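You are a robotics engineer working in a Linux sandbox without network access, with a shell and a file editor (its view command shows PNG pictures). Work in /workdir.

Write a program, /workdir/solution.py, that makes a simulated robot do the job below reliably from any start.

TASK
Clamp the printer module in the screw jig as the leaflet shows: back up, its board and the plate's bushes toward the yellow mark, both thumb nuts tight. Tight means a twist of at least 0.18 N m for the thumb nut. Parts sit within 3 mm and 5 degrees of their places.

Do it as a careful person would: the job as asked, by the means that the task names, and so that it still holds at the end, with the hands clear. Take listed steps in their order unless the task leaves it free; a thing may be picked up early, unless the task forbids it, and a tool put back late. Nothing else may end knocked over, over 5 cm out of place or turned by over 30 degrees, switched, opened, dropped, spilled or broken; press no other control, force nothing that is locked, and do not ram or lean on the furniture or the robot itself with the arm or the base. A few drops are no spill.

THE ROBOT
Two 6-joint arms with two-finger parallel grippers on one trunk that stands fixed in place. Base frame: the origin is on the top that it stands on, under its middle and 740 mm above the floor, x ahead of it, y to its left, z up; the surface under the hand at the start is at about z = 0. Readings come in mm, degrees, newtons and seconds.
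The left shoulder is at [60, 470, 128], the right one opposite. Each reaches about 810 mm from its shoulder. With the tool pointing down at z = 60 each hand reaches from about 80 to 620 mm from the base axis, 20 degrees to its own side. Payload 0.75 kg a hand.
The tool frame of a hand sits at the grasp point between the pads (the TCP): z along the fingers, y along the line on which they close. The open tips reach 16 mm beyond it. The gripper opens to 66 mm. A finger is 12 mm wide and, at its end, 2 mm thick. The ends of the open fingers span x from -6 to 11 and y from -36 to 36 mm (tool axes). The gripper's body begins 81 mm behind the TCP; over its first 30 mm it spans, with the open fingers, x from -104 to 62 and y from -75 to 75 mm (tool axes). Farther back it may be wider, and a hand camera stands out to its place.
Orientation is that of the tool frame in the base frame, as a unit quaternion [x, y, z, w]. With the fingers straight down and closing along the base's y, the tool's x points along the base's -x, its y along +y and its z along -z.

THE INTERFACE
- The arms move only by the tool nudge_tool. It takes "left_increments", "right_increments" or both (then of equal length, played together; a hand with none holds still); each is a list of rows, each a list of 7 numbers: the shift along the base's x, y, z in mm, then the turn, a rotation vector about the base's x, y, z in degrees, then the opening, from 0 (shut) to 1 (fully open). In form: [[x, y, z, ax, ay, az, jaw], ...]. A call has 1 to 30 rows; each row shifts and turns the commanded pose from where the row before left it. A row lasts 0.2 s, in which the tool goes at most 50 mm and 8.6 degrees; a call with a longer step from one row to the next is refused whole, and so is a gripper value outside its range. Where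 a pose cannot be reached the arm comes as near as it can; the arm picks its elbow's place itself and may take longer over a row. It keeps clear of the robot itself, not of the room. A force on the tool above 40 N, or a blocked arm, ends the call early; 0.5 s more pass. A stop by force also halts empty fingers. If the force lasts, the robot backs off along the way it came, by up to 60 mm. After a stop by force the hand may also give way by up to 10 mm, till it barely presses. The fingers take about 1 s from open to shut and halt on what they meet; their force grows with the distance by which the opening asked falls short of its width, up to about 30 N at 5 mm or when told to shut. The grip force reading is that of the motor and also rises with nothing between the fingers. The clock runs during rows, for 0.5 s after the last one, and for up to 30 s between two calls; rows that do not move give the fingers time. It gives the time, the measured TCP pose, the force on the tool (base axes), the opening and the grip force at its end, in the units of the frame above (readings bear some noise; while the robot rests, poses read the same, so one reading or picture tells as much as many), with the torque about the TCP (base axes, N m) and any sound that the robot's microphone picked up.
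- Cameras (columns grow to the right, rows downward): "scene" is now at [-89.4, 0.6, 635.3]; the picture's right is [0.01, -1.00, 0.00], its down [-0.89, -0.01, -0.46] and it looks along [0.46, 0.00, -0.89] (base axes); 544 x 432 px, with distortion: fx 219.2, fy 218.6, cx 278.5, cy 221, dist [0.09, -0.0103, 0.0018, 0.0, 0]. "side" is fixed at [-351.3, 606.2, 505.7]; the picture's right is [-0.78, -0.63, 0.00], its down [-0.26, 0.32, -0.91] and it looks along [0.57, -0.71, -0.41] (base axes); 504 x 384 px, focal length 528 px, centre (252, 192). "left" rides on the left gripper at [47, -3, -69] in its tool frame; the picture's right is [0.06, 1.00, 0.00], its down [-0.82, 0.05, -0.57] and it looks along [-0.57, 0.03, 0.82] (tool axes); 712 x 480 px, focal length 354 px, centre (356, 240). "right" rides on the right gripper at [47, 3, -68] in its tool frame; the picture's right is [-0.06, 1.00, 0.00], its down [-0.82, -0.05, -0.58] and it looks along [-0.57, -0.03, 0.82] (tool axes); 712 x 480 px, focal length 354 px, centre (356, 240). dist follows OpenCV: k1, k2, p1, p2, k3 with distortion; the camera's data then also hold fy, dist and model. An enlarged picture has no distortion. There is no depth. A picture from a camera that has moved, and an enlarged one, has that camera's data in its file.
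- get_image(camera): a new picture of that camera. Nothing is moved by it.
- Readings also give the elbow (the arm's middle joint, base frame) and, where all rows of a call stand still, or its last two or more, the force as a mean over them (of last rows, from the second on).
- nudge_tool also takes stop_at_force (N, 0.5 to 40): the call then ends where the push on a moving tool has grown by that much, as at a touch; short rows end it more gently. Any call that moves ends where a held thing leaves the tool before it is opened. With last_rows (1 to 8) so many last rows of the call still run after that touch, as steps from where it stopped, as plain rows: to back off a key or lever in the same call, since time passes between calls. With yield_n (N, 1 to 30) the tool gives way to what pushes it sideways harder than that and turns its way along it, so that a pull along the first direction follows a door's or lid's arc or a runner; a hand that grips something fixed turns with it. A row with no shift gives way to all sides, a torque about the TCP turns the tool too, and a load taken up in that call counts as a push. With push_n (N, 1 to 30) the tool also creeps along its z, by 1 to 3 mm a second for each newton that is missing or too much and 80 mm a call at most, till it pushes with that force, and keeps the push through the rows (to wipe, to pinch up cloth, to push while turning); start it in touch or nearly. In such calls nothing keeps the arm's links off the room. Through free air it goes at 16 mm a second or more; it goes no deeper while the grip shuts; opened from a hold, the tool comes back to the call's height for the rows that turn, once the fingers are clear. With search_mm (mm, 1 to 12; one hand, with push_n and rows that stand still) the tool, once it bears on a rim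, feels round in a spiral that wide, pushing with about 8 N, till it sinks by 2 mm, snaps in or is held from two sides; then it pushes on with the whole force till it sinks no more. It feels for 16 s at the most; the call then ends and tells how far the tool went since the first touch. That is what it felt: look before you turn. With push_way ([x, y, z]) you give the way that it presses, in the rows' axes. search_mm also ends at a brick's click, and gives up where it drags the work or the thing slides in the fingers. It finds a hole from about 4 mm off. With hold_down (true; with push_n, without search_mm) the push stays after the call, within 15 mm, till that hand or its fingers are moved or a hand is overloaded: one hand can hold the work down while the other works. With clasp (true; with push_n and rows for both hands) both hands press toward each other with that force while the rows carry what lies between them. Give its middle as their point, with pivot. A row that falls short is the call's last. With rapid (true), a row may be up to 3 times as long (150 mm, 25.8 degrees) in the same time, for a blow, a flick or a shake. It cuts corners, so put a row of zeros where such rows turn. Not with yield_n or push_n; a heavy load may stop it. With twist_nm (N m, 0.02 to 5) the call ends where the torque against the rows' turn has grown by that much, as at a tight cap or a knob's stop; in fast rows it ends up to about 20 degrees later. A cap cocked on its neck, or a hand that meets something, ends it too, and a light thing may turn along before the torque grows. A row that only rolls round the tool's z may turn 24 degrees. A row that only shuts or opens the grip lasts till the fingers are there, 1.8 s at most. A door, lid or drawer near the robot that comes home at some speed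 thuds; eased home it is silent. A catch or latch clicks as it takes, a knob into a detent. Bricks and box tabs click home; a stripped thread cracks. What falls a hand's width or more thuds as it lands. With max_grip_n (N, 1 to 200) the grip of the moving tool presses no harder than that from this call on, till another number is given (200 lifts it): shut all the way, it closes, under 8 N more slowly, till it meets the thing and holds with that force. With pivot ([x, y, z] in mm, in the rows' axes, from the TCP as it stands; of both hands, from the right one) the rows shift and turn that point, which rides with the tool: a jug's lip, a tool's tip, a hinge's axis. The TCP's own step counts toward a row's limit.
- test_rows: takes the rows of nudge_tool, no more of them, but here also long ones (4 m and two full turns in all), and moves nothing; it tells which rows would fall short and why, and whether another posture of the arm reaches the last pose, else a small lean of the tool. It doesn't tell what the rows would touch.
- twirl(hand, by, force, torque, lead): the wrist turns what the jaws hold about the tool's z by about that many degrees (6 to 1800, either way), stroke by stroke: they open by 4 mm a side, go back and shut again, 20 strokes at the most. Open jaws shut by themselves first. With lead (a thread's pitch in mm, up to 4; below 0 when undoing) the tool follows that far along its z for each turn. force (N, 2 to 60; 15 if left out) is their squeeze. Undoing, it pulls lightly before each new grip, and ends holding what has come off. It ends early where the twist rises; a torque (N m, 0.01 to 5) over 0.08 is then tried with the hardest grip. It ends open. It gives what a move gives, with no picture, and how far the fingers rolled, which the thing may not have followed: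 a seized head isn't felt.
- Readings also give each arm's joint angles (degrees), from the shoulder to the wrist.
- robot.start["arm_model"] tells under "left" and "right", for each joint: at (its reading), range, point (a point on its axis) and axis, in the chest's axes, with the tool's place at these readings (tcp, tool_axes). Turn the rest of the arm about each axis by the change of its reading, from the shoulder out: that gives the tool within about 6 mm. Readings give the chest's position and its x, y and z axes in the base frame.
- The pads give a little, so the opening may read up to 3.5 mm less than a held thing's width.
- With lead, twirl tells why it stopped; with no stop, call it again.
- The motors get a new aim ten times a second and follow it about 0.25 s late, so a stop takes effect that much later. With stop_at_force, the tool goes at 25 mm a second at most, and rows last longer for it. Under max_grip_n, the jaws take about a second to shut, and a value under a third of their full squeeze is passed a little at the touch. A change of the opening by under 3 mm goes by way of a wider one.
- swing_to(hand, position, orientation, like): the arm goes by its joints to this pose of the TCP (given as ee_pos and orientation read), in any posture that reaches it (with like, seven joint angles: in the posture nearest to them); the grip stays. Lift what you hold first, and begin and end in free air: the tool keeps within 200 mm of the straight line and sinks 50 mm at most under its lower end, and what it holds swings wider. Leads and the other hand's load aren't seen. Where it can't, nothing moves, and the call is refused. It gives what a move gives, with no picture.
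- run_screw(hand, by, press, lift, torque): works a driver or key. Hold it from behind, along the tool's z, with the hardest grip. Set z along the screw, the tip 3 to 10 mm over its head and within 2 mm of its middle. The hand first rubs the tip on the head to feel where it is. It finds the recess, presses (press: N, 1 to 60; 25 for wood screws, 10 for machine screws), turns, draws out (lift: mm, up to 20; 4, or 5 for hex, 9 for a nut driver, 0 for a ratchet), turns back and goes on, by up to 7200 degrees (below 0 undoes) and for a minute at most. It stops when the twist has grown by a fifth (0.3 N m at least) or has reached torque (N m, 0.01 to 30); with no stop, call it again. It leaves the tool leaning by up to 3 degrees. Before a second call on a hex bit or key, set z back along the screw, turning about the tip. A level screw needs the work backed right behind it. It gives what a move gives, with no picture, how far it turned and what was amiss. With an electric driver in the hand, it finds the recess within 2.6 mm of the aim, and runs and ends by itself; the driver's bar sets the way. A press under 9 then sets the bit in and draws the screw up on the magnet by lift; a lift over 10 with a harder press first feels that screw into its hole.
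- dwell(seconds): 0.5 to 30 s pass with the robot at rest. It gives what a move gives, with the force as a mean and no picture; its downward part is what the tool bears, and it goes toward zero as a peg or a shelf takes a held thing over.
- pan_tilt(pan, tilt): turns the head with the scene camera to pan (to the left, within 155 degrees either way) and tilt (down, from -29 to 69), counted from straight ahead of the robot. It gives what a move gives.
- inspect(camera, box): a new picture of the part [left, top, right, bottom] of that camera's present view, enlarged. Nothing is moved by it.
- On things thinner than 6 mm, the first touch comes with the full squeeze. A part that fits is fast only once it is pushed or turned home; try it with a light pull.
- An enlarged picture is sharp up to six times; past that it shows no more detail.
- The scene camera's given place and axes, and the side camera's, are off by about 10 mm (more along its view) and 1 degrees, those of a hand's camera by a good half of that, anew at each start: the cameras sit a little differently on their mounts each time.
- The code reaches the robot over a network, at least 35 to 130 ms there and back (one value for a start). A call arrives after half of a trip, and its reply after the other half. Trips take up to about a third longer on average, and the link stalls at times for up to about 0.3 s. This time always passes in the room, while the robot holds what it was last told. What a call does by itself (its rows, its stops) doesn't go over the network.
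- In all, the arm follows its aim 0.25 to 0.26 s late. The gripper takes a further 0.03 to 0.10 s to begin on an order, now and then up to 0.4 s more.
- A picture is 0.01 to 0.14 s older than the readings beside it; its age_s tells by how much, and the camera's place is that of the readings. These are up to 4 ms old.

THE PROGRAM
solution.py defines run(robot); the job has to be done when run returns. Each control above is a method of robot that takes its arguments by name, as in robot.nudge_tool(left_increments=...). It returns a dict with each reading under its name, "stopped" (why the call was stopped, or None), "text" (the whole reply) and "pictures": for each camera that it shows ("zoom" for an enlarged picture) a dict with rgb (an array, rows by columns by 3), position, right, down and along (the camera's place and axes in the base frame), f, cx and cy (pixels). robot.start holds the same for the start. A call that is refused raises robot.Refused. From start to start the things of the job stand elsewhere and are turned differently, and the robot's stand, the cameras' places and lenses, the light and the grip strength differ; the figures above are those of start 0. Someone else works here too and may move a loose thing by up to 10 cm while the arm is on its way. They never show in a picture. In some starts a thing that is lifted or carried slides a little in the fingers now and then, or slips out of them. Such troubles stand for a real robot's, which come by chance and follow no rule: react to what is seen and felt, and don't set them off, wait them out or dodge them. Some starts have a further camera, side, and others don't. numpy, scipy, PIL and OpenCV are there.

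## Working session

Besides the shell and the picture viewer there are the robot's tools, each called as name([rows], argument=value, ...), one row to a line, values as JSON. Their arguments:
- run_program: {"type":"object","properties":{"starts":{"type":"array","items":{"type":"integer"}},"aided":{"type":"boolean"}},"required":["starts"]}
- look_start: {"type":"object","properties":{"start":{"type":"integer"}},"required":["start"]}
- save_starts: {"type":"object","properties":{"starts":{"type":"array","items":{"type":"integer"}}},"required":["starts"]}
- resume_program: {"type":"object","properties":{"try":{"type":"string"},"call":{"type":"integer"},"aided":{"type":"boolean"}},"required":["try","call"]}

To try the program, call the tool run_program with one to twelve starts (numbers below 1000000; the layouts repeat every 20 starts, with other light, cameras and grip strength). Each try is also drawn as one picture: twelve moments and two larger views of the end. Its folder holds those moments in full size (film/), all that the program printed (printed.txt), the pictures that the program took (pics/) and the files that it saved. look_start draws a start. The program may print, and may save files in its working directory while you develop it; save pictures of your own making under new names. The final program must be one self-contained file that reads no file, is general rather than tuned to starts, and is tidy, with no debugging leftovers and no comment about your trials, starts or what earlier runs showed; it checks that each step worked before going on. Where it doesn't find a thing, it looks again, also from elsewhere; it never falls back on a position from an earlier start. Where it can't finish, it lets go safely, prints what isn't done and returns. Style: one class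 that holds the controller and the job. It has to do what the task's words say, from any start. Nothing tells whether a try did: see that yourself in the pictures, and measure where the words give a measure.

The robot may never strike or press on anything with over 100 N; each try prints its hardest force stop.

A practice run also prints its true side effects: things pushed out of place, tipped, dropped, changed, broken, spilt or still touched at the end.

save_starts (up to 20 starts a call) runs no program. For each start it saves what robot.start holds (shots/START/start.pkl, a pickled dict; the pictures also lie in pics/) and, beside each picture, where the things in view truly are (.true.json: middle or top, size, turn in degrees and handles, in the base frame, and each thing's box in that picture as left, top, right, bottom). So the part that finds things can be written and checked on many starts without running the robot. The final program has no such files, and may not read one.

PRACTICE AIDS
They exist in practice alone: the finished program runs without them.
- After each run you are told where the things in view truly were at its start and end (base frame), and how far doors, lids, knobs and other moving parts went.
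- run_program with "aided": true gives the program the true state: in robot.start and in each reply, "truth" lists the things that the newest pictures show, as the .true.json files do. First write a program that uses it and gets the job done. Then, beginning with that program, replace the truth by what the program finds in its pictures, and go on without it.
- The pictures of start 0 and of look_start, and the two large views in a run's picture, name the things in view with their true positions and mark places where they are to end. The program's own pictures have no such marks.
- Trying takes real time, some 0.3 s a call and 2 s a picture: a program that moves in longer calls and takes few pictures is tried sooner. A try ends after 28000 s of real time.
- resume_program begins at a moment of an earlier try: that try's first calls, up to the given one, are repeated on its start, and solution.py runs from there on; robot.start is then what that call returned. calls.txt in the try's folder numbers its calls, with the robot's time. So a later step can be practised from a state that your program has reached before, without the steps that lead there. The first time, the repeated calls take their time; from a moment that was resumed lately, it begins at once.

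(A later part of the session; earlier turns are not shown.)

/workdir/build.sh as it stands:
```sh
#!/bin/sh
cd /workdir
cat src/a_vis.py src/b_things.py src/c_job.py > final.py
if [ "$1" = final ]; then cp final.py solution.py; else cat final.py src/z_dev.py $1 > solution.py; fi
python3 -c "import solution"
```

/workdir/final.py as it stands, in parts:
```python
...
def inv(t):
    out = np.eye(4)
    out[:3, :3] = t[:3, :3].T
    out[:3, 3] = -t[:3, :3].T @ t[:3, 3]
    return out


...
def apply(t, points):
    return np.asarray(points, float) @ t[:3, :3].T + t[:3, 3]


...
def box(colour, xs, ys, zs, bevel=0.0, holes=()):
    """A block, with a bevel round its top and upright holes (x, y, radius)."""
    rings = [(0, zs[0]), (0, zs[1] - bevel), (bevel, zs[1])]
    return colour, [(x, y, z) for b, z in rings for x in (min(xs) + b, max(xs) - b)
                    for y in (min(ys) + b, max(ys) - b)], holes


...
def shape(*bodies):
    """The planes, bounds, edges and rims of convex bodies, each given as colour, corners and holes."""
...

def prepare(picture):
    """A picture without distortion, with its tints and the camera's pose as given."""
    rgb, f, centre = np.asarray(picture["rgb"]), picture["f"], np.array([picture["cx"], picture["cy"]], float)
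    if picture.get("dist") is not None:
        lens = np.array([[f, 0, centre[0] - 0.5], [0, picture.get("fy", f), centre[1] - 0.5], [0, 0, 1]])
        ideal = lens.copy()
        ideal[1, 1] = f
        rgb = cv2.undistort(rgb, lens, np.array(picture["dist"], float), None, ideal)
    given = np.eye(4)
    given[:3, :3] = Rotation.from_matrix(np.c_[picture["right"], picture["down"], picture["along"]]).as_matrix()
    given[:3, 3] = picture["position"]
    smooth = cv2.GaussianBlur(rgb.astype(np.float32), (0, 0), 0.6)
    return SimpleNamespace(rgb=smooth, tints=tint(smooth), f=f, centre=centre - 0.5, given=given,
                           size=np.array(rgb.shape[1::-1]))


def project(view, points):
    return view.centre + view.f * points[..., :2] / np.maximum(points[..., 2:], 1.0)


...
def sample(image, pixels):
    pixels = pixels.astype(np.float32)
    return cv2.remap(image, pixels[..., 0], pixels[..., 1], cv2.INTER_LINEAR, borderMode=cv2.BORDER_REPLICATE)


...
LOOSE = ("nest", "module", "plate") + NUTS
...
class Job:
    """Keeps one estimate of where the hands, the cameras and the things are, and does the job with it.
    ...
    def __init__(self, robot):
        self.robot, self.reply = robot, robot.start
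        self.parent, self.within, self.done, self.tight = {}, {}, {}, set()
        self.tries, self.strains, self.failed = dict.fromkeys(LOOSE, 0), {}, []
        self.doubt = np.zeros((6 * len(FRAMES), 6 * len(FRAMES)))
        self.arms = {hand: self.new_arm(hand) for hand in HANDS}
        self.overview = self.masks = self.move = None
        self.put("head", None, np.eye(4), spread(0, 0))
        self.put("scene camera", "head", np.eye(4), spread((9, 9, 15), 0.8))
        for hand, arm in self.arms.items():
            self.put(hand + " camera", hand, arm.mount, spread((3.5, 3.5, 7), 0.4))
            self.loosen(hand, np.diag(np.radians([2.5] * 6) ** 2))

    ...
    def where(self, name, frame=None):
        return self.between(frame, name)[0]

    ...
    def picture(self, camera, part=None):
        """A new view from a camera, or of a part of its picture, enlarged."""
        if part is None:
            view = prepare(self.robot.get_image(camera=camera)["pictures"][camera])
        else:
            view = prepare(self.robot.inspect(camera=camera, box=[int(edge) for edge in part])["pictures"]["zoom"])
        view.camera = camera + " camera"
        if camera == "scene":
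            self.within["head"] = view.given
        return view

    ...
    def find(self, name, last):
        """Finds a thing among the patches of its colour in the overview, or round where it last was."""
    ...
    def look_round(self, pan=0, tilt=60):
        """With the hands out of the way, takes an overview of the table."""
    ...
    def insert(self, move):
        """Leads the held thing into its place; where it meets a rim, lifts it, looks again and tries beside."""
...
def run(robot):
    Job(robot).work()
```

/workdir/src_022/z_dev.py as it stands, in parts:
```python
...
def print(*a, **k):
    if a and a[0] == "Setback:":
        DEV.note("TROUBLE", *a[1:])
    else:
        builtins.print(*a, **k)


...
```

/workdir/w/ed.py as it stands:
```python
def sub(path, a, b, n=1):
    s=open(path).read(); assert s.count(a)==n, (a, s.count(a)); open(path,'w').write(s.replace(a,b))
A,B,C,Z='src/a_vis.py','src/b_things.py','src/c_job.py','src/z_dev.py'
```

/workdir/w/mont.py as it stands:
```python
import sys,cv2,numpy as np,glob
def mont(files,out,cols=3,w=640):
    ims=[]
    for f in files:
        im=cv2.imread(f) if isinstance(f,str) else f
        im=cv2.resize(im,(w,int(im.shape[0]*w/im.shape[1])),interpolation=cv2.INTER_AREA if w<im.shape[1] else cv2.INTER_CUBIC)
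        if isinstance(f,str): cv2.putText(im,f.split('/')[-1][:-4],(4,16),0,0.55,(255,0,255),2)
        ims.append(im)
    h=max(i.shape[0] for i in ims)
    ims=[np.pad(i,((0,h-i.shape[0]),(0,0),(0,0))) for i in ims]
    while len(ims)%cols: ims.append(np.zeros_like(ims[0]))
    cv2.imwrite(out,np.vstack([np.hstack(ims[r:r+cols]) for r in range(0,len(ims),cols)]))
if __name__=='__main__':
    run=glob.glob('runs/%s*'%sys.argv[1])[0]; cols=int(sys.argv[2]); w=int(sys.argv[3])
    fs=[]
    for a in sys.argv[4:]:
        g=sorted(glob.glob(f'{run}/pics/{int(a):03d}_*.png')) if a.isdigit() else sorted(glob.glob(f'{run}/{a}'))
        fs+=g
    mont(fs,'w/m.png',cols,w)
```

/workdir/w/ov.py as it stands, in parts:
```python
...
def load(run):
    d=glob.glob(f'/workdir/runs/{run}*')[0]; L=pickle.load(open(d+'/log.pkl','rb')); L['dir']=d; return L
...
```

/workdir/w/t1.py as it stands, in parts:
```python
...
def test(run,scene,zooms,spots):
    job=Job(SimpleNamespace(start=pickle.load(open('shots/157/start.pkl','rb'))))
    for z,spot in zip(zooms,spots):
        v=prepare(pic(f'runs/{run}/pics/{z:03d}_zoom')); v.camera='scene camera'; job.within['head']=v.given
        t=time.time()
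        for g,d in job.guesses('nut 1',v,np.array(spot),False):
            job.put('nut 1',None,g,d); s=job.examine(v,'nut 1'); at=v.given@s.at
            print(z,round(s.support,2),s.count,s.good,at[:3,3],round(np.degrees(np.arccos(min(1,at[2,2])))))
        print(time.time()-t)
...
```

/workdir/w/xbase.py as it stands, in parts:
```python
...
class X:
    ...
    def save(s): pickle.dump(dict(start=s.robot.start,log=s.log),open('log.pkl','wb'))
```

View /workdir/w/m.png

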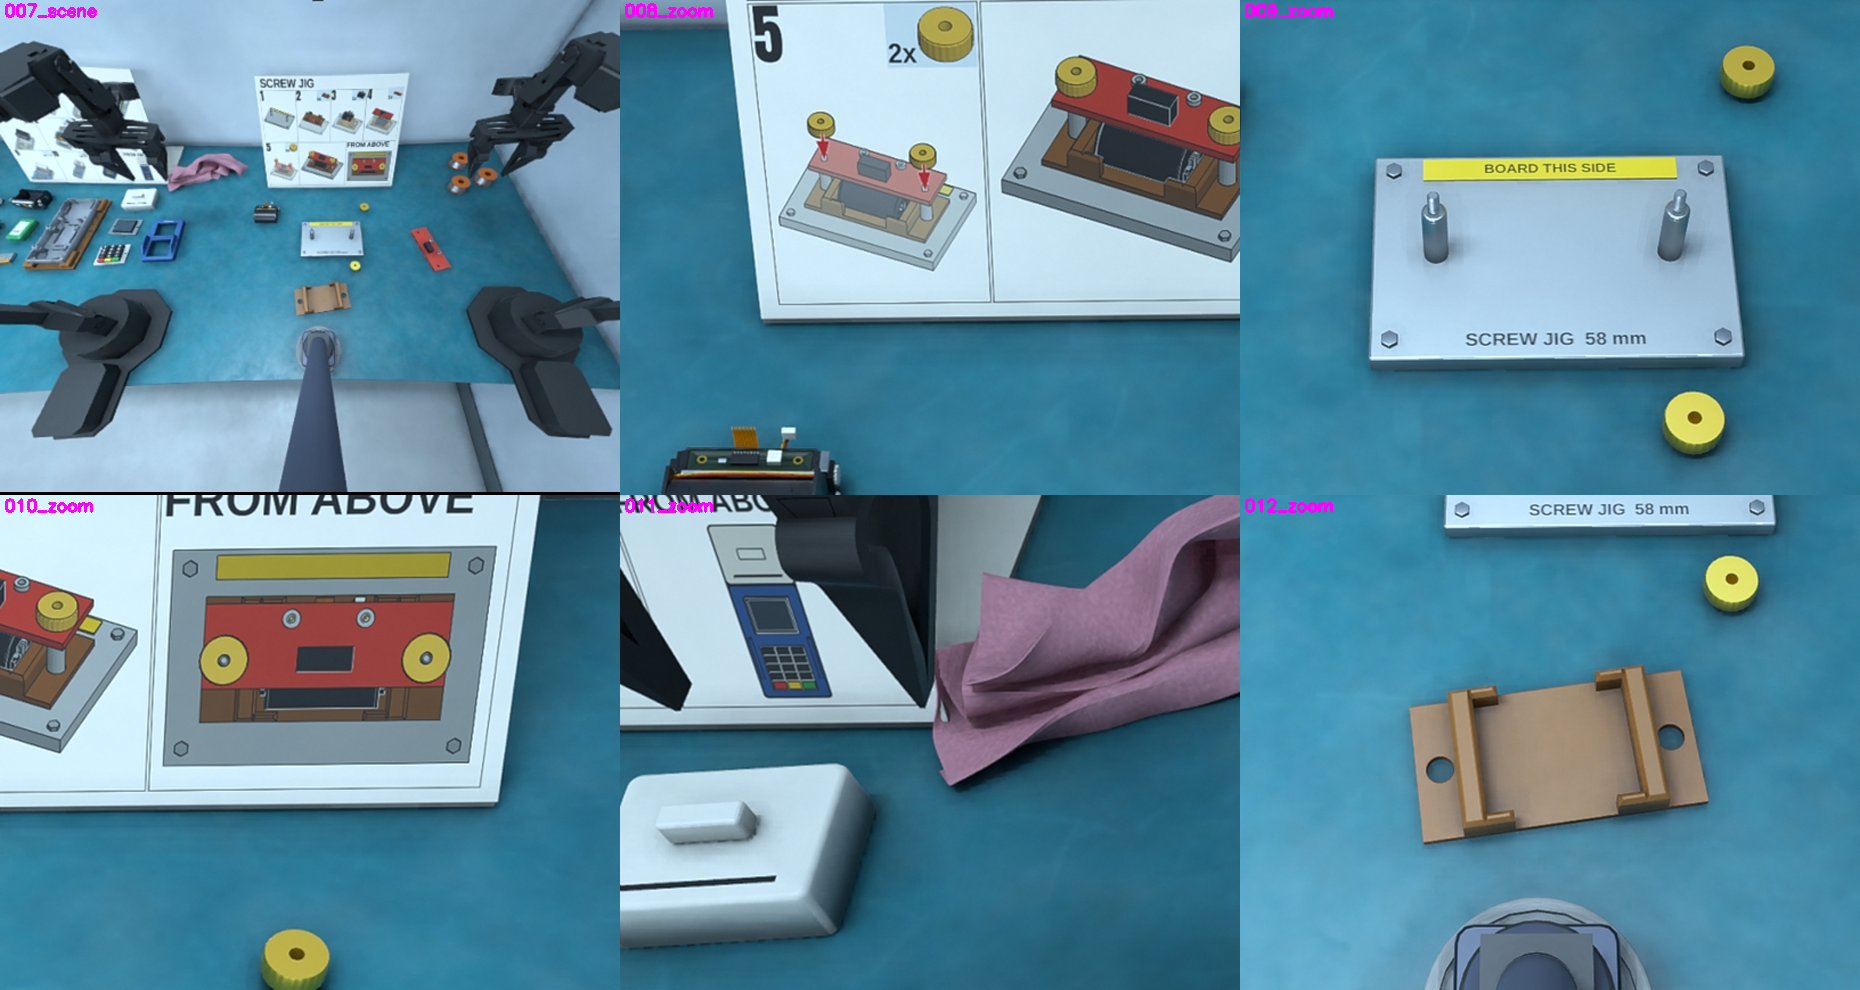

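```bash
cd /workdir && cat > w/col1.py <<'E'
import sys; sys.path.insert(0,'w'); sys.path.insert(0,'.')
from final import *
import json,pickle,glob,re,collections
np.set_printoptions(precision=2,suppress=True,linewidth=200)
J=collections.defaultdict(list)
for f in glob.glob('runs/0[12]*_start*/notes.txt'):
    m=re.search(r'FIND jig True \[\s*([-\d.]+)\s+([-\d.]+)',open(f).read())
    if m: J[int(f.split('start')[1].split('/')[0].split('_')[0])%20].append([float(m[1]),float(m[2])])
J={k:np.mean(v,0) for k,v in J.items()}
pickle.dump(J,open('w/J.pkl','wb'))
rows=[]
for d in sorted(glob.glob('shots/*'),key=lambda d:int(d[6:])):
    n=int(d[6:]); st=pickle.load(open(d+'/start.pkl','rb')); v=prepare(st['pictures']['scene'])
    def at(pts): return sample(v.rgb,project(v,apply(inv(v.given),np.array(pts,float)[None])))[0]
    c=J[n%20]
    px=at([(c[0]+x,c[1]+y,12) for x in range(-35,21,4) for y in range(-60,61,4)])
    px=px[px.sum(1)>np.percentile(px.sum(1),50)]
    jig=np.median(px,0)
    t=at([(x,y,0) for x in range(60,500,8) for y in range(-330,330,8)])
    h,s,l=cv2.split(cv2.cvtColor(t[None],cv2.COLOR_RGB2HSV)); m=((h>150)&(h<215)&(s>0.12))[0]
    mat=np.median(t[m],0)
    hsv=lambda c: cv2.cvtColor(np.float32([[c]]),cv2.COLOR_RGB2HSV)[0,0]
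    rows.append(np.r_[n,mat,hsv(mat),jig,hsv(jig),m.mean()])
rows=np.array(rows); np.save('w/col1.npy',rows)
print('n mat rgb hsv | jig rgb hsv')
o=np.argsort(rows[:,11]*np.sign(((rows[:,10]>120)&(rows[:,10]<300))-.5))
for r in rows[o[:8]]: print(r)
print()
for r in rows[o[-25:]]: print(r)
print(np.percentile(rows,[0,5,50,95,100],axis=0))
E
python3 w/col1.py
```

```text
n mat rgb hsv | jig rgb hsv
[127.    66.62 119.68 125.76 186.16   0.47 125.76 230.32 218.24 212.13  20.14   0.08 230.32   0.82]
[305.    67.36 129.8  128.5  178.75   0.48 129.8  191.43 193.52 180.19  69.4    0.07 193.52   0.83]
[149.    60.28 114.48 117.68 183.35   0.49 117.68 189.08 185.18 176.86  40.88   0.06 189.08   0.85]
[315.    70.01 136.24 139.71 182.98   0.5  139.71 228.07 223.99 214.21  42.33   0.06 228.07   0.85]
[101.    75.41 139.6  147.62 186.66   0.49 147.62 237.25 226.88 223.39  15.12   0.06 237.25   0.82]
[  7.    50.28 103.25 106.22 183.18   0.53 106.22 178.23 185.69 175.79 105.19   0.05 185.69   0.83]
[375.    54.17 103.35 107.5  184.66   0.5  107.5  176.17 172.45 166.92  35.86   0.05 176.17   0.84]
[356.    55.94 107.39 110.75 183.68   0.49 110.75 187.56 186.73 178.24  54.65   0.05 187.56   0.82]

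[328.    54.15 114.27 129.78 192.31   0.58 129.78 149.6  160.56 167.23 202.72   0.11 167.23   0.86]
[353.    44.93  94.79 112.35 195.63   0.6  112.35 195.91 205.76 219.53 214.98   0.11 219.53   0.74]
[352.    47.81 101.84 115.19 191.89   0.58 115.19 166.91 179.09 187.25 204.06   0.11 187.25   0.84]
[153.    43.63  97.08 109.27 191.15   0.6  109.27 189.87 207.31 213.51 195.74   0.11 213.51   0.76]
[329.    46.52 101.49 114.75 191.66   0.59 114.75 161.95 176.24 182.15 197.55   0.11 182.15   0.88]
[148.    48.9  101.99 121.16 195.91   0.6  121.16 158.23 165.05 178.11 219.43   0.11 178.11   0.86]
[128.    55.77 119.14 137.59 193.53   0.59 137.59 156.29 168.2  176.22 204.15   0.11 176.22   0.9 ]
[  9.    49.71 106.57 121.13 192.23   0.59 121.13 166.76 180.86 189.4  202.63   0.12 189.4    0.9 ]
[371.    58.4  121.5  143.81 195.67   0.59 143.81 195.17 206.06 222.44 216.04   0.12 222.44   0.85]
[334.    55.65 120.19 137.4  192.63   0.59 137.4  153.02 165.97 174.49 203.81   0.12 174.49   0.91]
[146.    60.37 132.58 153.27 193.36   0.61 153.27 216.65 236.26 249.83 204.53   0.13 249.83   0.9 ]
[111.    51.82 112.36 131.61 194.47   0.61 131.61 168.89 182.75 195.27 208.47   0.14 195.27   0.91]
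[330.    30.01  71.41  81.64 191.88   0.63  81.64 107.21 118.56 124.16 199.81   0.14 124.16   0.9 ]
[121.    51.03 113.41 131.46 193.46   0.61 131.46 166.65 183.3  194.01 203.47   0.14 194.01   0.91]
[144.    55.6  122.95 145.   194.8    0.62 145.   153.66 168.   181.51 209.11   0.15 181.51   0.91]
[141.    48.66 106.26 125.74 195.17   0.61 125.74 153.84 167.4  181.97 211.09   0.15 181.97   0.91]
[344.    50.62 110.33 130.4  195.09   0.61 130.4  150.72 164.48 178.28 210.03   0.15 178.28   0.91]
[374.    60.43 129.79 150.92 194.01   0.6  150.92 176.3  195.8  210.31 205.59   0.16 210.31   0.91]
[105.    56.36 122.5  147.47 196.44   0.62 147.47 177.54 194.95 214.53 211.76   0.17 214.53   0.91]
[345.    43.72  98.65 115.56 194.12   0.62 115.56 146.9  166.65 179.64 203.82   0.18 179.64   0.92]
[150.    46.88 104.75 128.76 197.6    0.64 128.76 165.77 182.2  203.66 213.99   0.19 203.66   0.9 ]
[365.    53.24 116.98 142.86 197.33   0.63 142.86 167.96 186.49 206.82 211.4    0.19 206.82   0.91]
[326.    53.08 124.08 154.27 197.9    0.66 154.27 196.   224.22 251.15 209.3    0.22 251.15   0.91]
[332.    47.66 111.68 140.78 198.75   0.66 140.78 180.52 208.34 238.45 211.19   0.24 238.45   0.92]
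[168.    51.95 124.75 153.87 197.15   0.66 153.87 169.39 202.62 228.26 206.13   0.26 228.26   0.93]
[[  0.    30.01  71.41  81.64 178.75   0.47  81.64 107.21 118.56 124.16  12.21   0.   124.16   0.7 ]
 [  7.95  43.72  94.73 102.93 185.23   0.51 102.93 149.59 159.95 159.21  35.75   0.01 160.53   0.74]
 [163.5   54.74 113.22 125.15 190.08   0.56 125.15 181.66 189.44 192.66 199.73   0.05 193.61   0.84]
 [371.05  70.04 138.86 154.92 195.63   0.62 154.92 238.72 243.55 246.28 217.33   0.15 246.28   0.91]
 [379.    79.21 152.26 165.41 198.75   0.66 165.41 254.82 254.89 254.86 303.74   0.26 254.89   0.93]]
```

```bash
cd /workdir && cat > w/col2.py <<'E'
import sys; sys.path.insert(0,'w'); sys.path.insert(0,'.')
from final import *
import json,pickle,glob
np.set_printoptions(precision=3,suppress=True,linewidth=200)
rows=np.load('w/col1.npy'); out=[]
for r in rows:
    n=int(r[0]); st=pickle.load(open(f'shots/{n}/start.pkl','rb')); v=prepare(st['pictures']['scene'])
    h,s,l=cv2.split(cv2.cvtColor(v.rgb,cv2.COLOR_RGB2HSV)); m=(h>160)&(h<210)&(s>0.35)&(l>40)
    mat=np.median(v.rgb[m],0)
    out.append(np.r_[n,mat,r[7:10],m.mean()])
out=np.array(out); np.save('w/col2.npy',out)
mat,jig=np.log(out[:,1:4]),np.log(out[:,4:7]); ok=out[:,4:7].max(1)<245
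mat-=mat.mean(1,keepdims=True); jig-=jig.mean(1,keepdims=True)
print('mat',np.exp(mat.mean(0))*100,mat.std(0),'jig',np.exp(jig[ok].mean(0)),jig[ok].std(0), out[:,7].min())
for k in (0.6,0.8,1): 
    res=jig-k*(mat-mat.mean(0)); s=1-np.exp(-np.ptp(res,axis=1)); print(k,res[ok].std(0),np.percentile(s,[50,90,99,100]))
E
python3 w/col2.py; cat w/bench.py | head -60; cat runs/027_start168/pics/009_zoom.json; grep -n inspect runs/027_start168/calls.txt | head -3
```

```text
mat [ 59.692 122.887 136.326] [0.039 0.011 0.037] jig [0.97  1.006 1.025] [0.032 0.008 0.032] 0.16962401279956427
0.6 [0.012 0.004 0.011] [0.052 0.077 0.118 0.135]
0.8 [0.009 0.004 0.006] [0.054 0.07  0.085 0.1  ]
1 [0.012 0.005 0.008] [0.055 0.074 0.09  0.101]
"""usage: bench.py variant ... ; results cached in w/bench_res/"""
import sys,glob,time; sys.path.insert(0,'w'); sys.path.insert(0,'.')
os_=__import__('os'); os_.environ['OMP_NUM_THREADS']=os_.environ['OPENBLAS_NUM_THREADS']='1'
from ov import *
import variants
from multiprocessing import Pool
cv2.setNumThreads(1)
cases=pickle.load(open('w/bench.pkl','rb')); os.makedirs('w/bench_res',exist_ok=True)
def one(a):
    k,vs=a; f=cases[k]; v=view(dict(dir=f['dir']),f); out=[]; m,o=model(f,f['name']),others(f)
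    for name in vs:
        t=time.time(); r=eval('variants.'+name)(v,m,f['guess'],f['doubt']+S.spread(.6,.5),o); out.append((r.support,r.count,r.at,time.time()-t))
    return out
if __name__=='__main__':
    vs=[v for v in sys.argv[1:] if not os.path.exists('w/bench_res/'+v)]
    if vs:
        with Pool(2) as p: R=p.map(one,[(k,vs) for k in range(len(cases))],chunksize=8)
        for i,v in enumerate(vs): pickle.dump([r[i] for r in R],open('w/bench_res/'+v,'wb'))
    A={os.path.basename(p):pickle.load(open(p,'rb')) for p in glob.glob('w/bench_res/*')}
    ref=[max((r[k] for r in A.values()),key=lambda r:r[0]**2*r[1]) for k in range(len(cases))]
    for v in sys.argv[1:]:
        s=''
        for grp in ('jig','other'):
            K=[k for k,f in enumerate(cases) if (f['name']=='jig')==(grp=='jig') and ref[k][0]>0.7 and ref[k][1]>=30]
            wrong=[k for k in K if A[v][k][0]<ref[k][0]-0.1 and np.linalg.norm((S.inv(ref[k][2])@A[v][k][2])[:3,3])>1]
            s+=' | %s %d: wrong %d (taken %d) sup %.3f'%(grp,len(K),len(wrong),sum(A[v][k][0]>.55 and A[v][k][1]>=16 for k in wrong),np.mean([A[v][k][0] for k in K]))
            if os.environ.get('show'): print([cases[k]['dir'][5:]+':%d:%s'%(cases[k]['n'],cases[k]['name'][:3]) for k in wrong])
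        print(v,s,'t %.2f'%np.mean([r[3] for r in A[v]]))
{"position": [-85.7, 0.1, 638.6], "right": [0.001, -1.0, 0.0], "down": [-0.8653, -0.0009, -0.5013], "along": [0.5013, 0.0005, -0.8653], "f": 1302.8, "cx": 200.8, "cy": 295.3, "age_s": 0.05}7:7 11.9 s inspect
8:8 13.2 s inspect
9:9 13.4 s inspect
```

```bash
cd /workdir && cp -r src src_027 && python3 - <<'E'
import sys; sys.path.insert(0,'w')
from ed import *
sub(A,'''def prepare(picture):
    """A picture without distortion, with its tints and the camera's pose as given."""
    rgb, f, centre = np.asarray(picture["rgb"]), picture["f"], np.array([picture["cx"], picture["cy"]], float)
''','''def white_balance(rgb):
    """Gains that take a camera's colour cast out, from how it shows the mat."""
    hue, strength, light = cv2.split(cv2.cvtColor(np.float32(rgb), cv2.COLOR_RGB2HSV))
    mat = (hue > 160) & (hue < 215) & (strength > 0.35) & (light > 40)
    gains = (61, 123, 135) / np.median(rgb[mat], 0) if mat.mean() > 0.05 else np.ones(3)
    return gains / gains.min()


def prepare(picture, gains=1):
    """A picture without distortion, with its tints and the camera's pose as given."""
    rgb = np.minimum(np.float32(picture["rgb"] * gains), 255)
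    f, centre = picture["f"], np.array([picture["cx"], picture["cy"]], float)
''')
sub(A,'cv2.GaussianBlur(rgb.astype(np.float32), (0, 0), 0.6)','cv2.GaussianBlur(rgb, (0, 0), 0.6)')
sub(C,'''        if part is None:
            view = prepare(self.robot.get_image(camera=camera)["pictures"][camera])
        else:
            view = prepare(self.robot.inspect(camera=camera, box=[int(edge) for edge in part])["pictures"]["zoom"])
        view.camera = camera + " camera"
''','''        if part is None:
            picture = self.robot.get_image(camera=camera)["pictures"][camera]
        else:
            picture = self.robot.inspect(camera=camera, box=[int(edge) for edge in part])["pictures"]["zoom"]
        view = prepare(picture, self.gains if camera == "scene" else 1)
        view.camera = camera + " camera"
''')
sub(C,'''        self.overview = self.masks = self.move = None
''','''        self.overview = self.masks = self.move = None
        self.gains = white_balance(robot.start["pictures"]["scene"]["rgb"])
''')
E
./build.sh
cat > w/sv.py <<'E'
"""offline survey on a run's pictures, optionally with a further cast: sv.py run [gains]"""
import sys; sys.path.insert(0,'w'); sys.path.insert(0,'.')
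import os; os.environ['OMP_NUM_THREADS']=os.environ['OPENBLAS_NUM_THREADS']='1'
from final import *
import json,pickle,time,glob,re
from PIL import Image
cv2.setNumThreads(1)
np.set_printoptions(precision=2,suppress=True,linewidth=200)
def pic(p,g):
    j=json.load(open(p[:-4]+'.json')); j['rgb']=np.clip(np.array(Image.open(p).convert('RGB'))*np.array(g),0,255).round().astype(np.uint8); return j
def test(run,g=(1,1,1)):
    fs=sorted(f for f in glob.glob(run+'/pics/*.png') if not f.split('/')[-1].startswith('000'))
    k=[i for i,f in enumerate(fs) if 'scene' in f][0]; zs=[]
    for f in fs[k+1:]:
        if 'zoom' not in f: break
        zs.append(pic(f,g))
    over=pic(fs[k],g); ov=prepare(over)
    st=pickle.load(open('shots/157/start.pkl','rb')); st['pictures']['scene']=pic(run+'/pics/000_scene.png',g)
    miss=[]
    def inspect(camera,box):
        c=np.array([box[0]+box[2],box[1]+box[3]])/2
        cs=[(np.array(z['rgb'].shape[1::-1])/2-(z['cx'],z['cy']))/z['f']*ov.f+ov.centre for z in zs]
        d=np.linalg.norm(np.array(cs)-c,axis=1)
        if d.min()<14: return dict(pictures=dict(zoom=zs[d.argmin()]))
        miss.append(c); s=5; z=dict(over); z.pop('dist'); raw=np.uint8(prepare(over).rgb)
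        z['rgb']=cv2.resize(raw[max(box[1],0):box[3],max(box[0],0):box[2]],None,fx=s,fy=s,interpolation=cv2.INTER_CUBIC)
        z['f']=ov.f*s; z['cx']=(over['cx']-max(box[0],0))*s; z['cy']=(over['cy']-max(box[1],0))*s
        return dict(pictures=dict(zoom=z))
    job=Job(SimpleNamespace(start=st,get_image=lambda camera:dict(pictures=dict(scene=over)),inspect=inspect))
    job.park=lambda h:None; job.call=lambda *a,**k:None
    job.look_round(); out=run[5:]+' '+str(job.gains)+' room %s'%[int(a.room) for a in job.arms.values()]+' leaflet %s'%(job.where('leaflet')[:2,3] if 'leaflet' in job.within else None)
    ex=job.examine; best=[0]
    def examine(*a,**k):
        s=ex(*a,**k); best[0]=max(best[0],s.support*(s.count>24)); return s
    job.examine=examine
    ref=[np.array([float(x) for x in m.split()]) for m in re.findall(r'FIND [a-z 12]+ True \[([^\]]+)\]',open(run+'/notes.txt').read())[:6]]
    for name in ('jig',)+LOOSE:
        best[0]=0; ok=job.find(name,[]); d=min(np.linalg.norm(job.where(name)[:3,3]-r) for r in ref) if ok else -1
        out+=' | %s %s %.2f%s'%(name,'' if ok else 'NONE',best[0],' d%.0f'%d if d>4 else '')
    return out+' miss %d'%len(miss)
if __name__=='__main__':
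    from multiprocessing import Pool
    runs=sorted(r for a in sys.argv[1:] for r in glob.glob('runs/'+a))
    with Pool(2) as p:
        for o in p.imap(test,runs): print(o,flush=True)
E
time python3 w/sv.py '027*' '026*'
```

```text
026_start114 [1.   1.03 1.05] room [680, 560] leaflet [528. -48.] | jig  1.00 | nest  0.96 | module  0.92 | plate  0.89 | nut 1  0.98 | nut 2  1.00 miss 0
026_start117 [1.   1.   1.03] room [680, 525] leaflet [507.  -9.] | jig  1.00 | nest  0.96 | module  0.91 | plate  0.87 | nut 1  0.97 | nut 2  1.00 miss 0
026_start119 [1.03 1.   1.  ] room [680, 575] leaflet [399. -66.] | jig  1.00 | nest  0.95 | module  0.97 | plate  0.86 | nut 1  0.93 | nut 2  0.97 miss 0
026_start157 [1.   1.02 1.02] room [680, 505] leaflet [501.   0.] | jig  1.00 | nest  0.94 | module  0.90 | plate  0.87 | nut 1  0.92 | nut 2  0.94 miss 0
026_start160 [1.03 1.   1.01] room [675, 492] leaflet [444.  24.] | jig  1.00 | nest  1.00 | module  0.95 | plate  0.88 | nut 1  0.97 | nut 2  0.97 miss 0
026_start163 [1.1  1.04 1.  ] room [680, 492] leaflet [447.   9.] | jig  1.00 | nest  0.99 | module  0.97 | plate  0.87 | nut 1  0.95 | nut 2  0.97 miss 0
026_start165 [1.01 1.   1.  ] room [670, 492] leaflet [522.  33.] | jig  0.98 | nest  0.99 | module  0.93 | plate  0.84 | nut 1  0.98 | nut 2  0.97 miss 0
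026_start166 [1.07 1.   1.  ] room [680, 530] leaflet [462. -60.] | jig  0.90 | nest  0.95 | module  0.94 | plate  0.93 | nut 1  0.97 | nut 2  0.98 miss 0
026_start169 [1.   1.02 1.  ] room [595, 492] leaflet [534.  24.] | jig  1.00 | nest  0.95 | module  0.94 | plate  0.85 | nut 1  0.95 | nut 2  0.95 miss 0
026_start174 [1.   1.01 1.01] room [680, 565] leaflet [516. -69.] | jig  0.98 | nest  0.97 | module  0.95 | plate  0.90 | nut 1  1.00 | nut 2  0.98 miss 0
026_start178 [1.01 1.   1.  ] room [680, 492] leaflet [543.   6.] | jig  0.98 | nest  0.95 | module  0.95 | plate  0.87 | nut 1  0.97 | nut 2  0.97 miss 0
026_start29 [1.03 1.   1.  ] room [585, 492] leaflet [528.  18.] | jig  1.00 | nest  0.95 | module  0.96 | plate  0.86 | nut 1  0.97 | nut 2  1.00 miss 0
027_start119 [1.03 1.   1.  ] room [680, 580] leaflet [399. -66.] | jig  1.00 | nest  0.95 | module  0.96 | plate  0.86 | nut 1  0.95 | nut 2  0.95 miss 0
027_start161 [1.01 1.   1.01] room [680, 565] leaflet [501. -66.] | jig  1.00 | nest  0.99 | module  0.92 | plate  0.86 | nut 1  0.92 | nut 2  0.97 miss 0
027_start162 [1.   1.04 1.04] room [680, 492] leaflet [474.   6.] | jig  1.00 | nest  0.95 | module  0.94 | plate  0.79 | nut 1  0.92 | nut 2  0.97 miss 1
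027_start164 [1.04 1.   1.01] room [680, 595] leaflet [ 552. -129.] | jig  1.00 | nest  0.96 | module  0.97 | plate  0.91 | nut 1  0.98 | nut 2  0.97 miss 1
027_start167 [1.   1.03 1.02] room [680, 492] leaflet [471.   9.] | jig  0.95 | nest  0.98 | module  0.95 | plate  0.92 | nut 1  0.95 | nut 2  0.97 miss 0
027_start168 [1.33 1.13 1.  ] room [680, 535] leaflet [543. -30.] | jig  1.00 d110 | nest  0.93 | module  0.97 | plate  0.87 | nut 1  0.97 | nut 2  0.93 miss 0
027_start169 [1.   1.02 1.  ] room [590, 492] leaflet [534.  24.] | jig  1.00 | nest  0.96 | module  0.93 | plate  0.86 | nut 1  0.98 | nut 2  0.90 miss 0
027_start170 [1.03 1.   1.02] room [680, 495] leaflet [546.  -6.] | jig  1.00 | nest  0.98 | module  0.96 | plate  0.81 | nut 1  0.97 | nut 2  0.93 miss 0
027_start171 [1.01 1.   1.05] room [575, 492] leaflet [507. -78.] | jig  1.00 | nest  0.98 | module  0.95 | plate  0.89 | nut 1  0.95 | nut 2  0.98 miss 0
027_start172 [1.2  1.11 1.  ] room [680, 500] leaflet [471. -69.] | jig  0.99 | nest  0.97 | module  0.94 | plate  0.89 | nut 1  0.95 | nut 2  0.97 miss 0
027_start173 [1.03 1.02 1.  ] room [680, 492] leaflet [429.  15.] | jig  1.00 | nest  0.99 | module  0.92 | plate  0.88 | nut 1  0.95 | nut 2  0.97 miss 0
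027_start174 [1.   1.01 1.01] room [680, 565] leaflet [516. -69.] | jig  0.98 | nest  0.96 | module  0.96 | plate  0.89 | nut 1  1.00 | nut 2  0.98 miss 0
real	1m51.629s
user	3m30.726s
sys	0m0.981s
```

```bash
cd /workdir && grep "FIND plate" runs/027_start162/notes.txt runs/027_start170/notes.txt | cut -c1-160; cat w/ov.py | head -50
```

```text
runs/027_start162/notes.txt:[13|9] FIND plate True [ 325.51 -222.08   -0.  ] tilt 0 56 [(0.8, 10), (0.76, 10), (0.75, 10)] 81.8s true [('plate', [327.0, -245.0,
runs/027_start162/notes.txt:[46|77] FIND plate True [ 326.89 -224.76   -0.  ] tilt 0 20 [(0.79, 46), (0.79, 46), (0.79, 46)] 16.0s true [('plate', [327.0, -245.
runs/027_start162/notes.txt:[224|320] FIND plate True [ 328.39 -230.86   -0.  ] tilt 0 70 [(0.79, 224), (0.79, 220), (0.78, 224)] 45.8s true [('plate', [327.0, 
runs/027_start170/notes.txt:[10|10] FIND plate True [433.7  -70.71  -0.01] tilt 0 4 [(0.81, 10), (0.81, 10), (0.8, 10)] 6.2s true [('plate', [428.0, -65.0, 11.0
runs/027_start170/notes.txt:[36|50] FIND plate True [433.89 -70.33  -0.01] tilt 0 4 [(0.81, 36), (0.81, 36), (0.81, 36)] 3.6s true [('plate', [428.0, -65.0, 11.
"""usage: ov.py RUN cols width n:name ...   (refit=1 to refit with the present code)"""
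import sys,pickle,glob,os; sys.path.insert(0,'.'); sys.path.insert(0,'w')
import solution as S, numpy as np, cv2
from types import SimpleNamespace as N
from mont import mont
def load(run):
    d=glob.glob(f'/workdir/runs/{run}*')[0]; L=pickle.load(open(d+'/log.pkl','rb')); L['dir']=d; return L
def view(L,f):
    rgb=cv2.imread('%s/v%03d.jpg'%(L['dir'],f['n']))[...,::-1].astype(np.float32)
    return N(rgb=rgb,tints=S.tint(rgb),f=f['f'],centre=f['centre'],size=np.array(rgb.shape[1::-1]),given=f['given'])
def model(f,name): return S.fingers(f['widths'][name]) if name in S.HANDS else S.KINDS[name.split()[0]].model
def others(f,rides=True):
    fr=f['frames']; rest=lambda o: rides and o not in S.HANDS and f['parent'][o] not in S.HANDS and f['camera']!='scene camera'
    return [(model(f,o),S.inv(fr[f['name']])@fr[o],True) if rest(o) and rest(f['name']) else (model(f,o),fr[o],False) for o in S.HANDS+('jig',)+S.LOOSE if o!=f['name'] and o in fr and (f['camera']==o+' camera' or o not in S.HANDS and np.linalg.norm(fr[o][:3,3]-fr[f['name']][:3,3])<200)]
def draw(v,r,crop=True,txt='',m=None,o=()):
    if m is not None:
        r.line=S.outline(v,m,r.at,o)
        if len(r.line.points): t,r.found=S.borders(v,r.line,r.at,2.5); r.miss=np.linalg.norm(t-S.project(v,S.apply(r.at,r.line.points)),axis=1)
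        else: del r.line
    k=3; im=cv2.resize(np.ascontiguousarray(v.rgb[...,::-1]).astype(np.uint8),None,fx=k,fy=k,interpolation=cv2.INTER_CUBIC)
    if hasattr(r,'line'):
        px=S.project(v,S.apply(r.at,r.line.points))
        for p,ok in zip(px,r.found&(np.abs(r.miss)<1.5)): cv2.circle(im,tuple(np.round(((p+0.5)*k-0.5)*16).astype(int).tolist()),30,(0,255,0) if ok else (255,0,255),-1,cv2.LINE_AA,4)
        if crop:
            c=(px.max(0)+px.min(0))/2*k; h=max(np.ptp(px[:,0])*0.75,np.ptp(px[:,1]))*k*0.6+30; h=min(h,240*k)
            im=cv2.getRectSubPix(im,(int(h*2.66),int(h*2)),tuple(np.clip(c,(h*1.33,h),np.array(im.shape[1::-1])-(h*1.33,h))))
    im=cv2.resize(im,(800,int(800*im.shape[0]/im.shape[1])),interpolation=cv2.INTER_AREA); cv2.putText(im,txt,(5,22),0,0.8,(255,0,255),2)
    return im
if __name__=='__main__':
    L=load(sys.argv[1]); ims=[]
    for a in sys.argv[4:]:
        n,name=a.split(':'); f=max([f for f in L['fits'] if f['n']==int(n) and f['name'].startswith(name)],key=lambda f:f['seen'].support); v=view(L,f); r=f['seen']
        if os.environ.get('refit'):
            m=model(f,f['name']); r=S.fit(v,m,f['guess'],f['doubt']+S.spread(.6,.5),others(f))
        ims.append(draw(v,r,txt='%s %.2f'%(a,r.support),m=model(f,f['name']),o=others(f)))
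    mont(ims,'w/m.png',int(sys.argv[2]),int(sys.argv[3]))
```

```bash
cd /workdir && sed -n 1,20p runs/027_start162/notes.txt | cut -c1-200 | grep -v step; python3 w/ov.py 027_start162 3 620 10:plate 46:plate 224:plate
```

```text
[7|9] FIND jig True [253.94  27.11  -0.  ] tilt 0 4 [(1.0, 7), (1.0, 7), (0.99, 7)] 5.3s true []
[8|9] FIND nest True [ 42.01 216.7   -0.  ] tilt 0 4 [(0.95, 8), (0.95, 8), (0.95, 8)] 4.9s true [('nest', [55.0, 201.0, 11.0], 148.0, 0)]
[9|9] FIND module True [307.2  251.19  -0.  ] tilt 0 4 [(0.95, 9), (0.95, 9), (0.94, 9)] 2.6s true [('module', [323.0, 233.0, 16.0], 100.0, 180)]
[13|9] FIND plate True [ 325.51 -222.08   -0.  ] tilt 0 56 [(0.8, 10), (0.76, 10), (0.75, 10)] 81.8s true [('plate', [327.0, -245.0, 11.0], 131.0, 0)]
[14|9] FIND nut 1 True [ 184.81 -136.15   -0.  ] tilt 0 6 [(0.92, 14), (0.75, 14), (0.38, 14)] 15.9s true [('nut', [193.0, -153.0, 8.0], 117.0, 0), ('nut', [321.0, -146.0, 8.0], -91.0, 0)]
[16|9] FIND nut 2 True [ 312.92 -127.64   -0.  ] tilt 0 12 [(0.95, 16), (0.94, 15), (0.8, 15)] 5.8s true [('nut', [193.0, -153.0, 8.0], 117.0, 0), ('nut', [321.0, -146.0, 8.0], -91.0, 0)]
[17|47] grip left 20 -> 20.1 0.0
[18|47]   see left l sup 0.89 n 221 sur 1.36 [-3.42 -1.87  1.17  0.64  0.19  0.14] 
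[19|49] grip left 66 -> 66.2 0.1
[20|49]   see left l sup 0.98 n 240 sur 1.82 [-0.74  0.12  1.69  0.3   0.04  0.07] 
[21|51] grip right 20 -> 20.1 0.0
[22|51]   see right r sup 0.81 n 227 sur 1.43 [ 3.55 -1.37 -6.89 -0.39  0.17 -0.16] 
[23|52] grip right 66 -> 65.6 0.1
[24|52]   see right r sup 0.93 n 272 sur 0.36 [ 0.14 -0.02 -0.28 -0.11  0.05 -0.01] 
[24|52] PLAN nest [ 43.57 217.46  -0.  ] left cost 2.48 grasp [-43.7   21.25  25.56] [-0.   -0.99  0.1 ] to jig [ 0.  0. 12.] 0.6s
[27|60]   see nest l sup 0.96 n 204 sur 1.56 [-6.29 22.53  0.32  2.35 -0.37 -1.01] 
```

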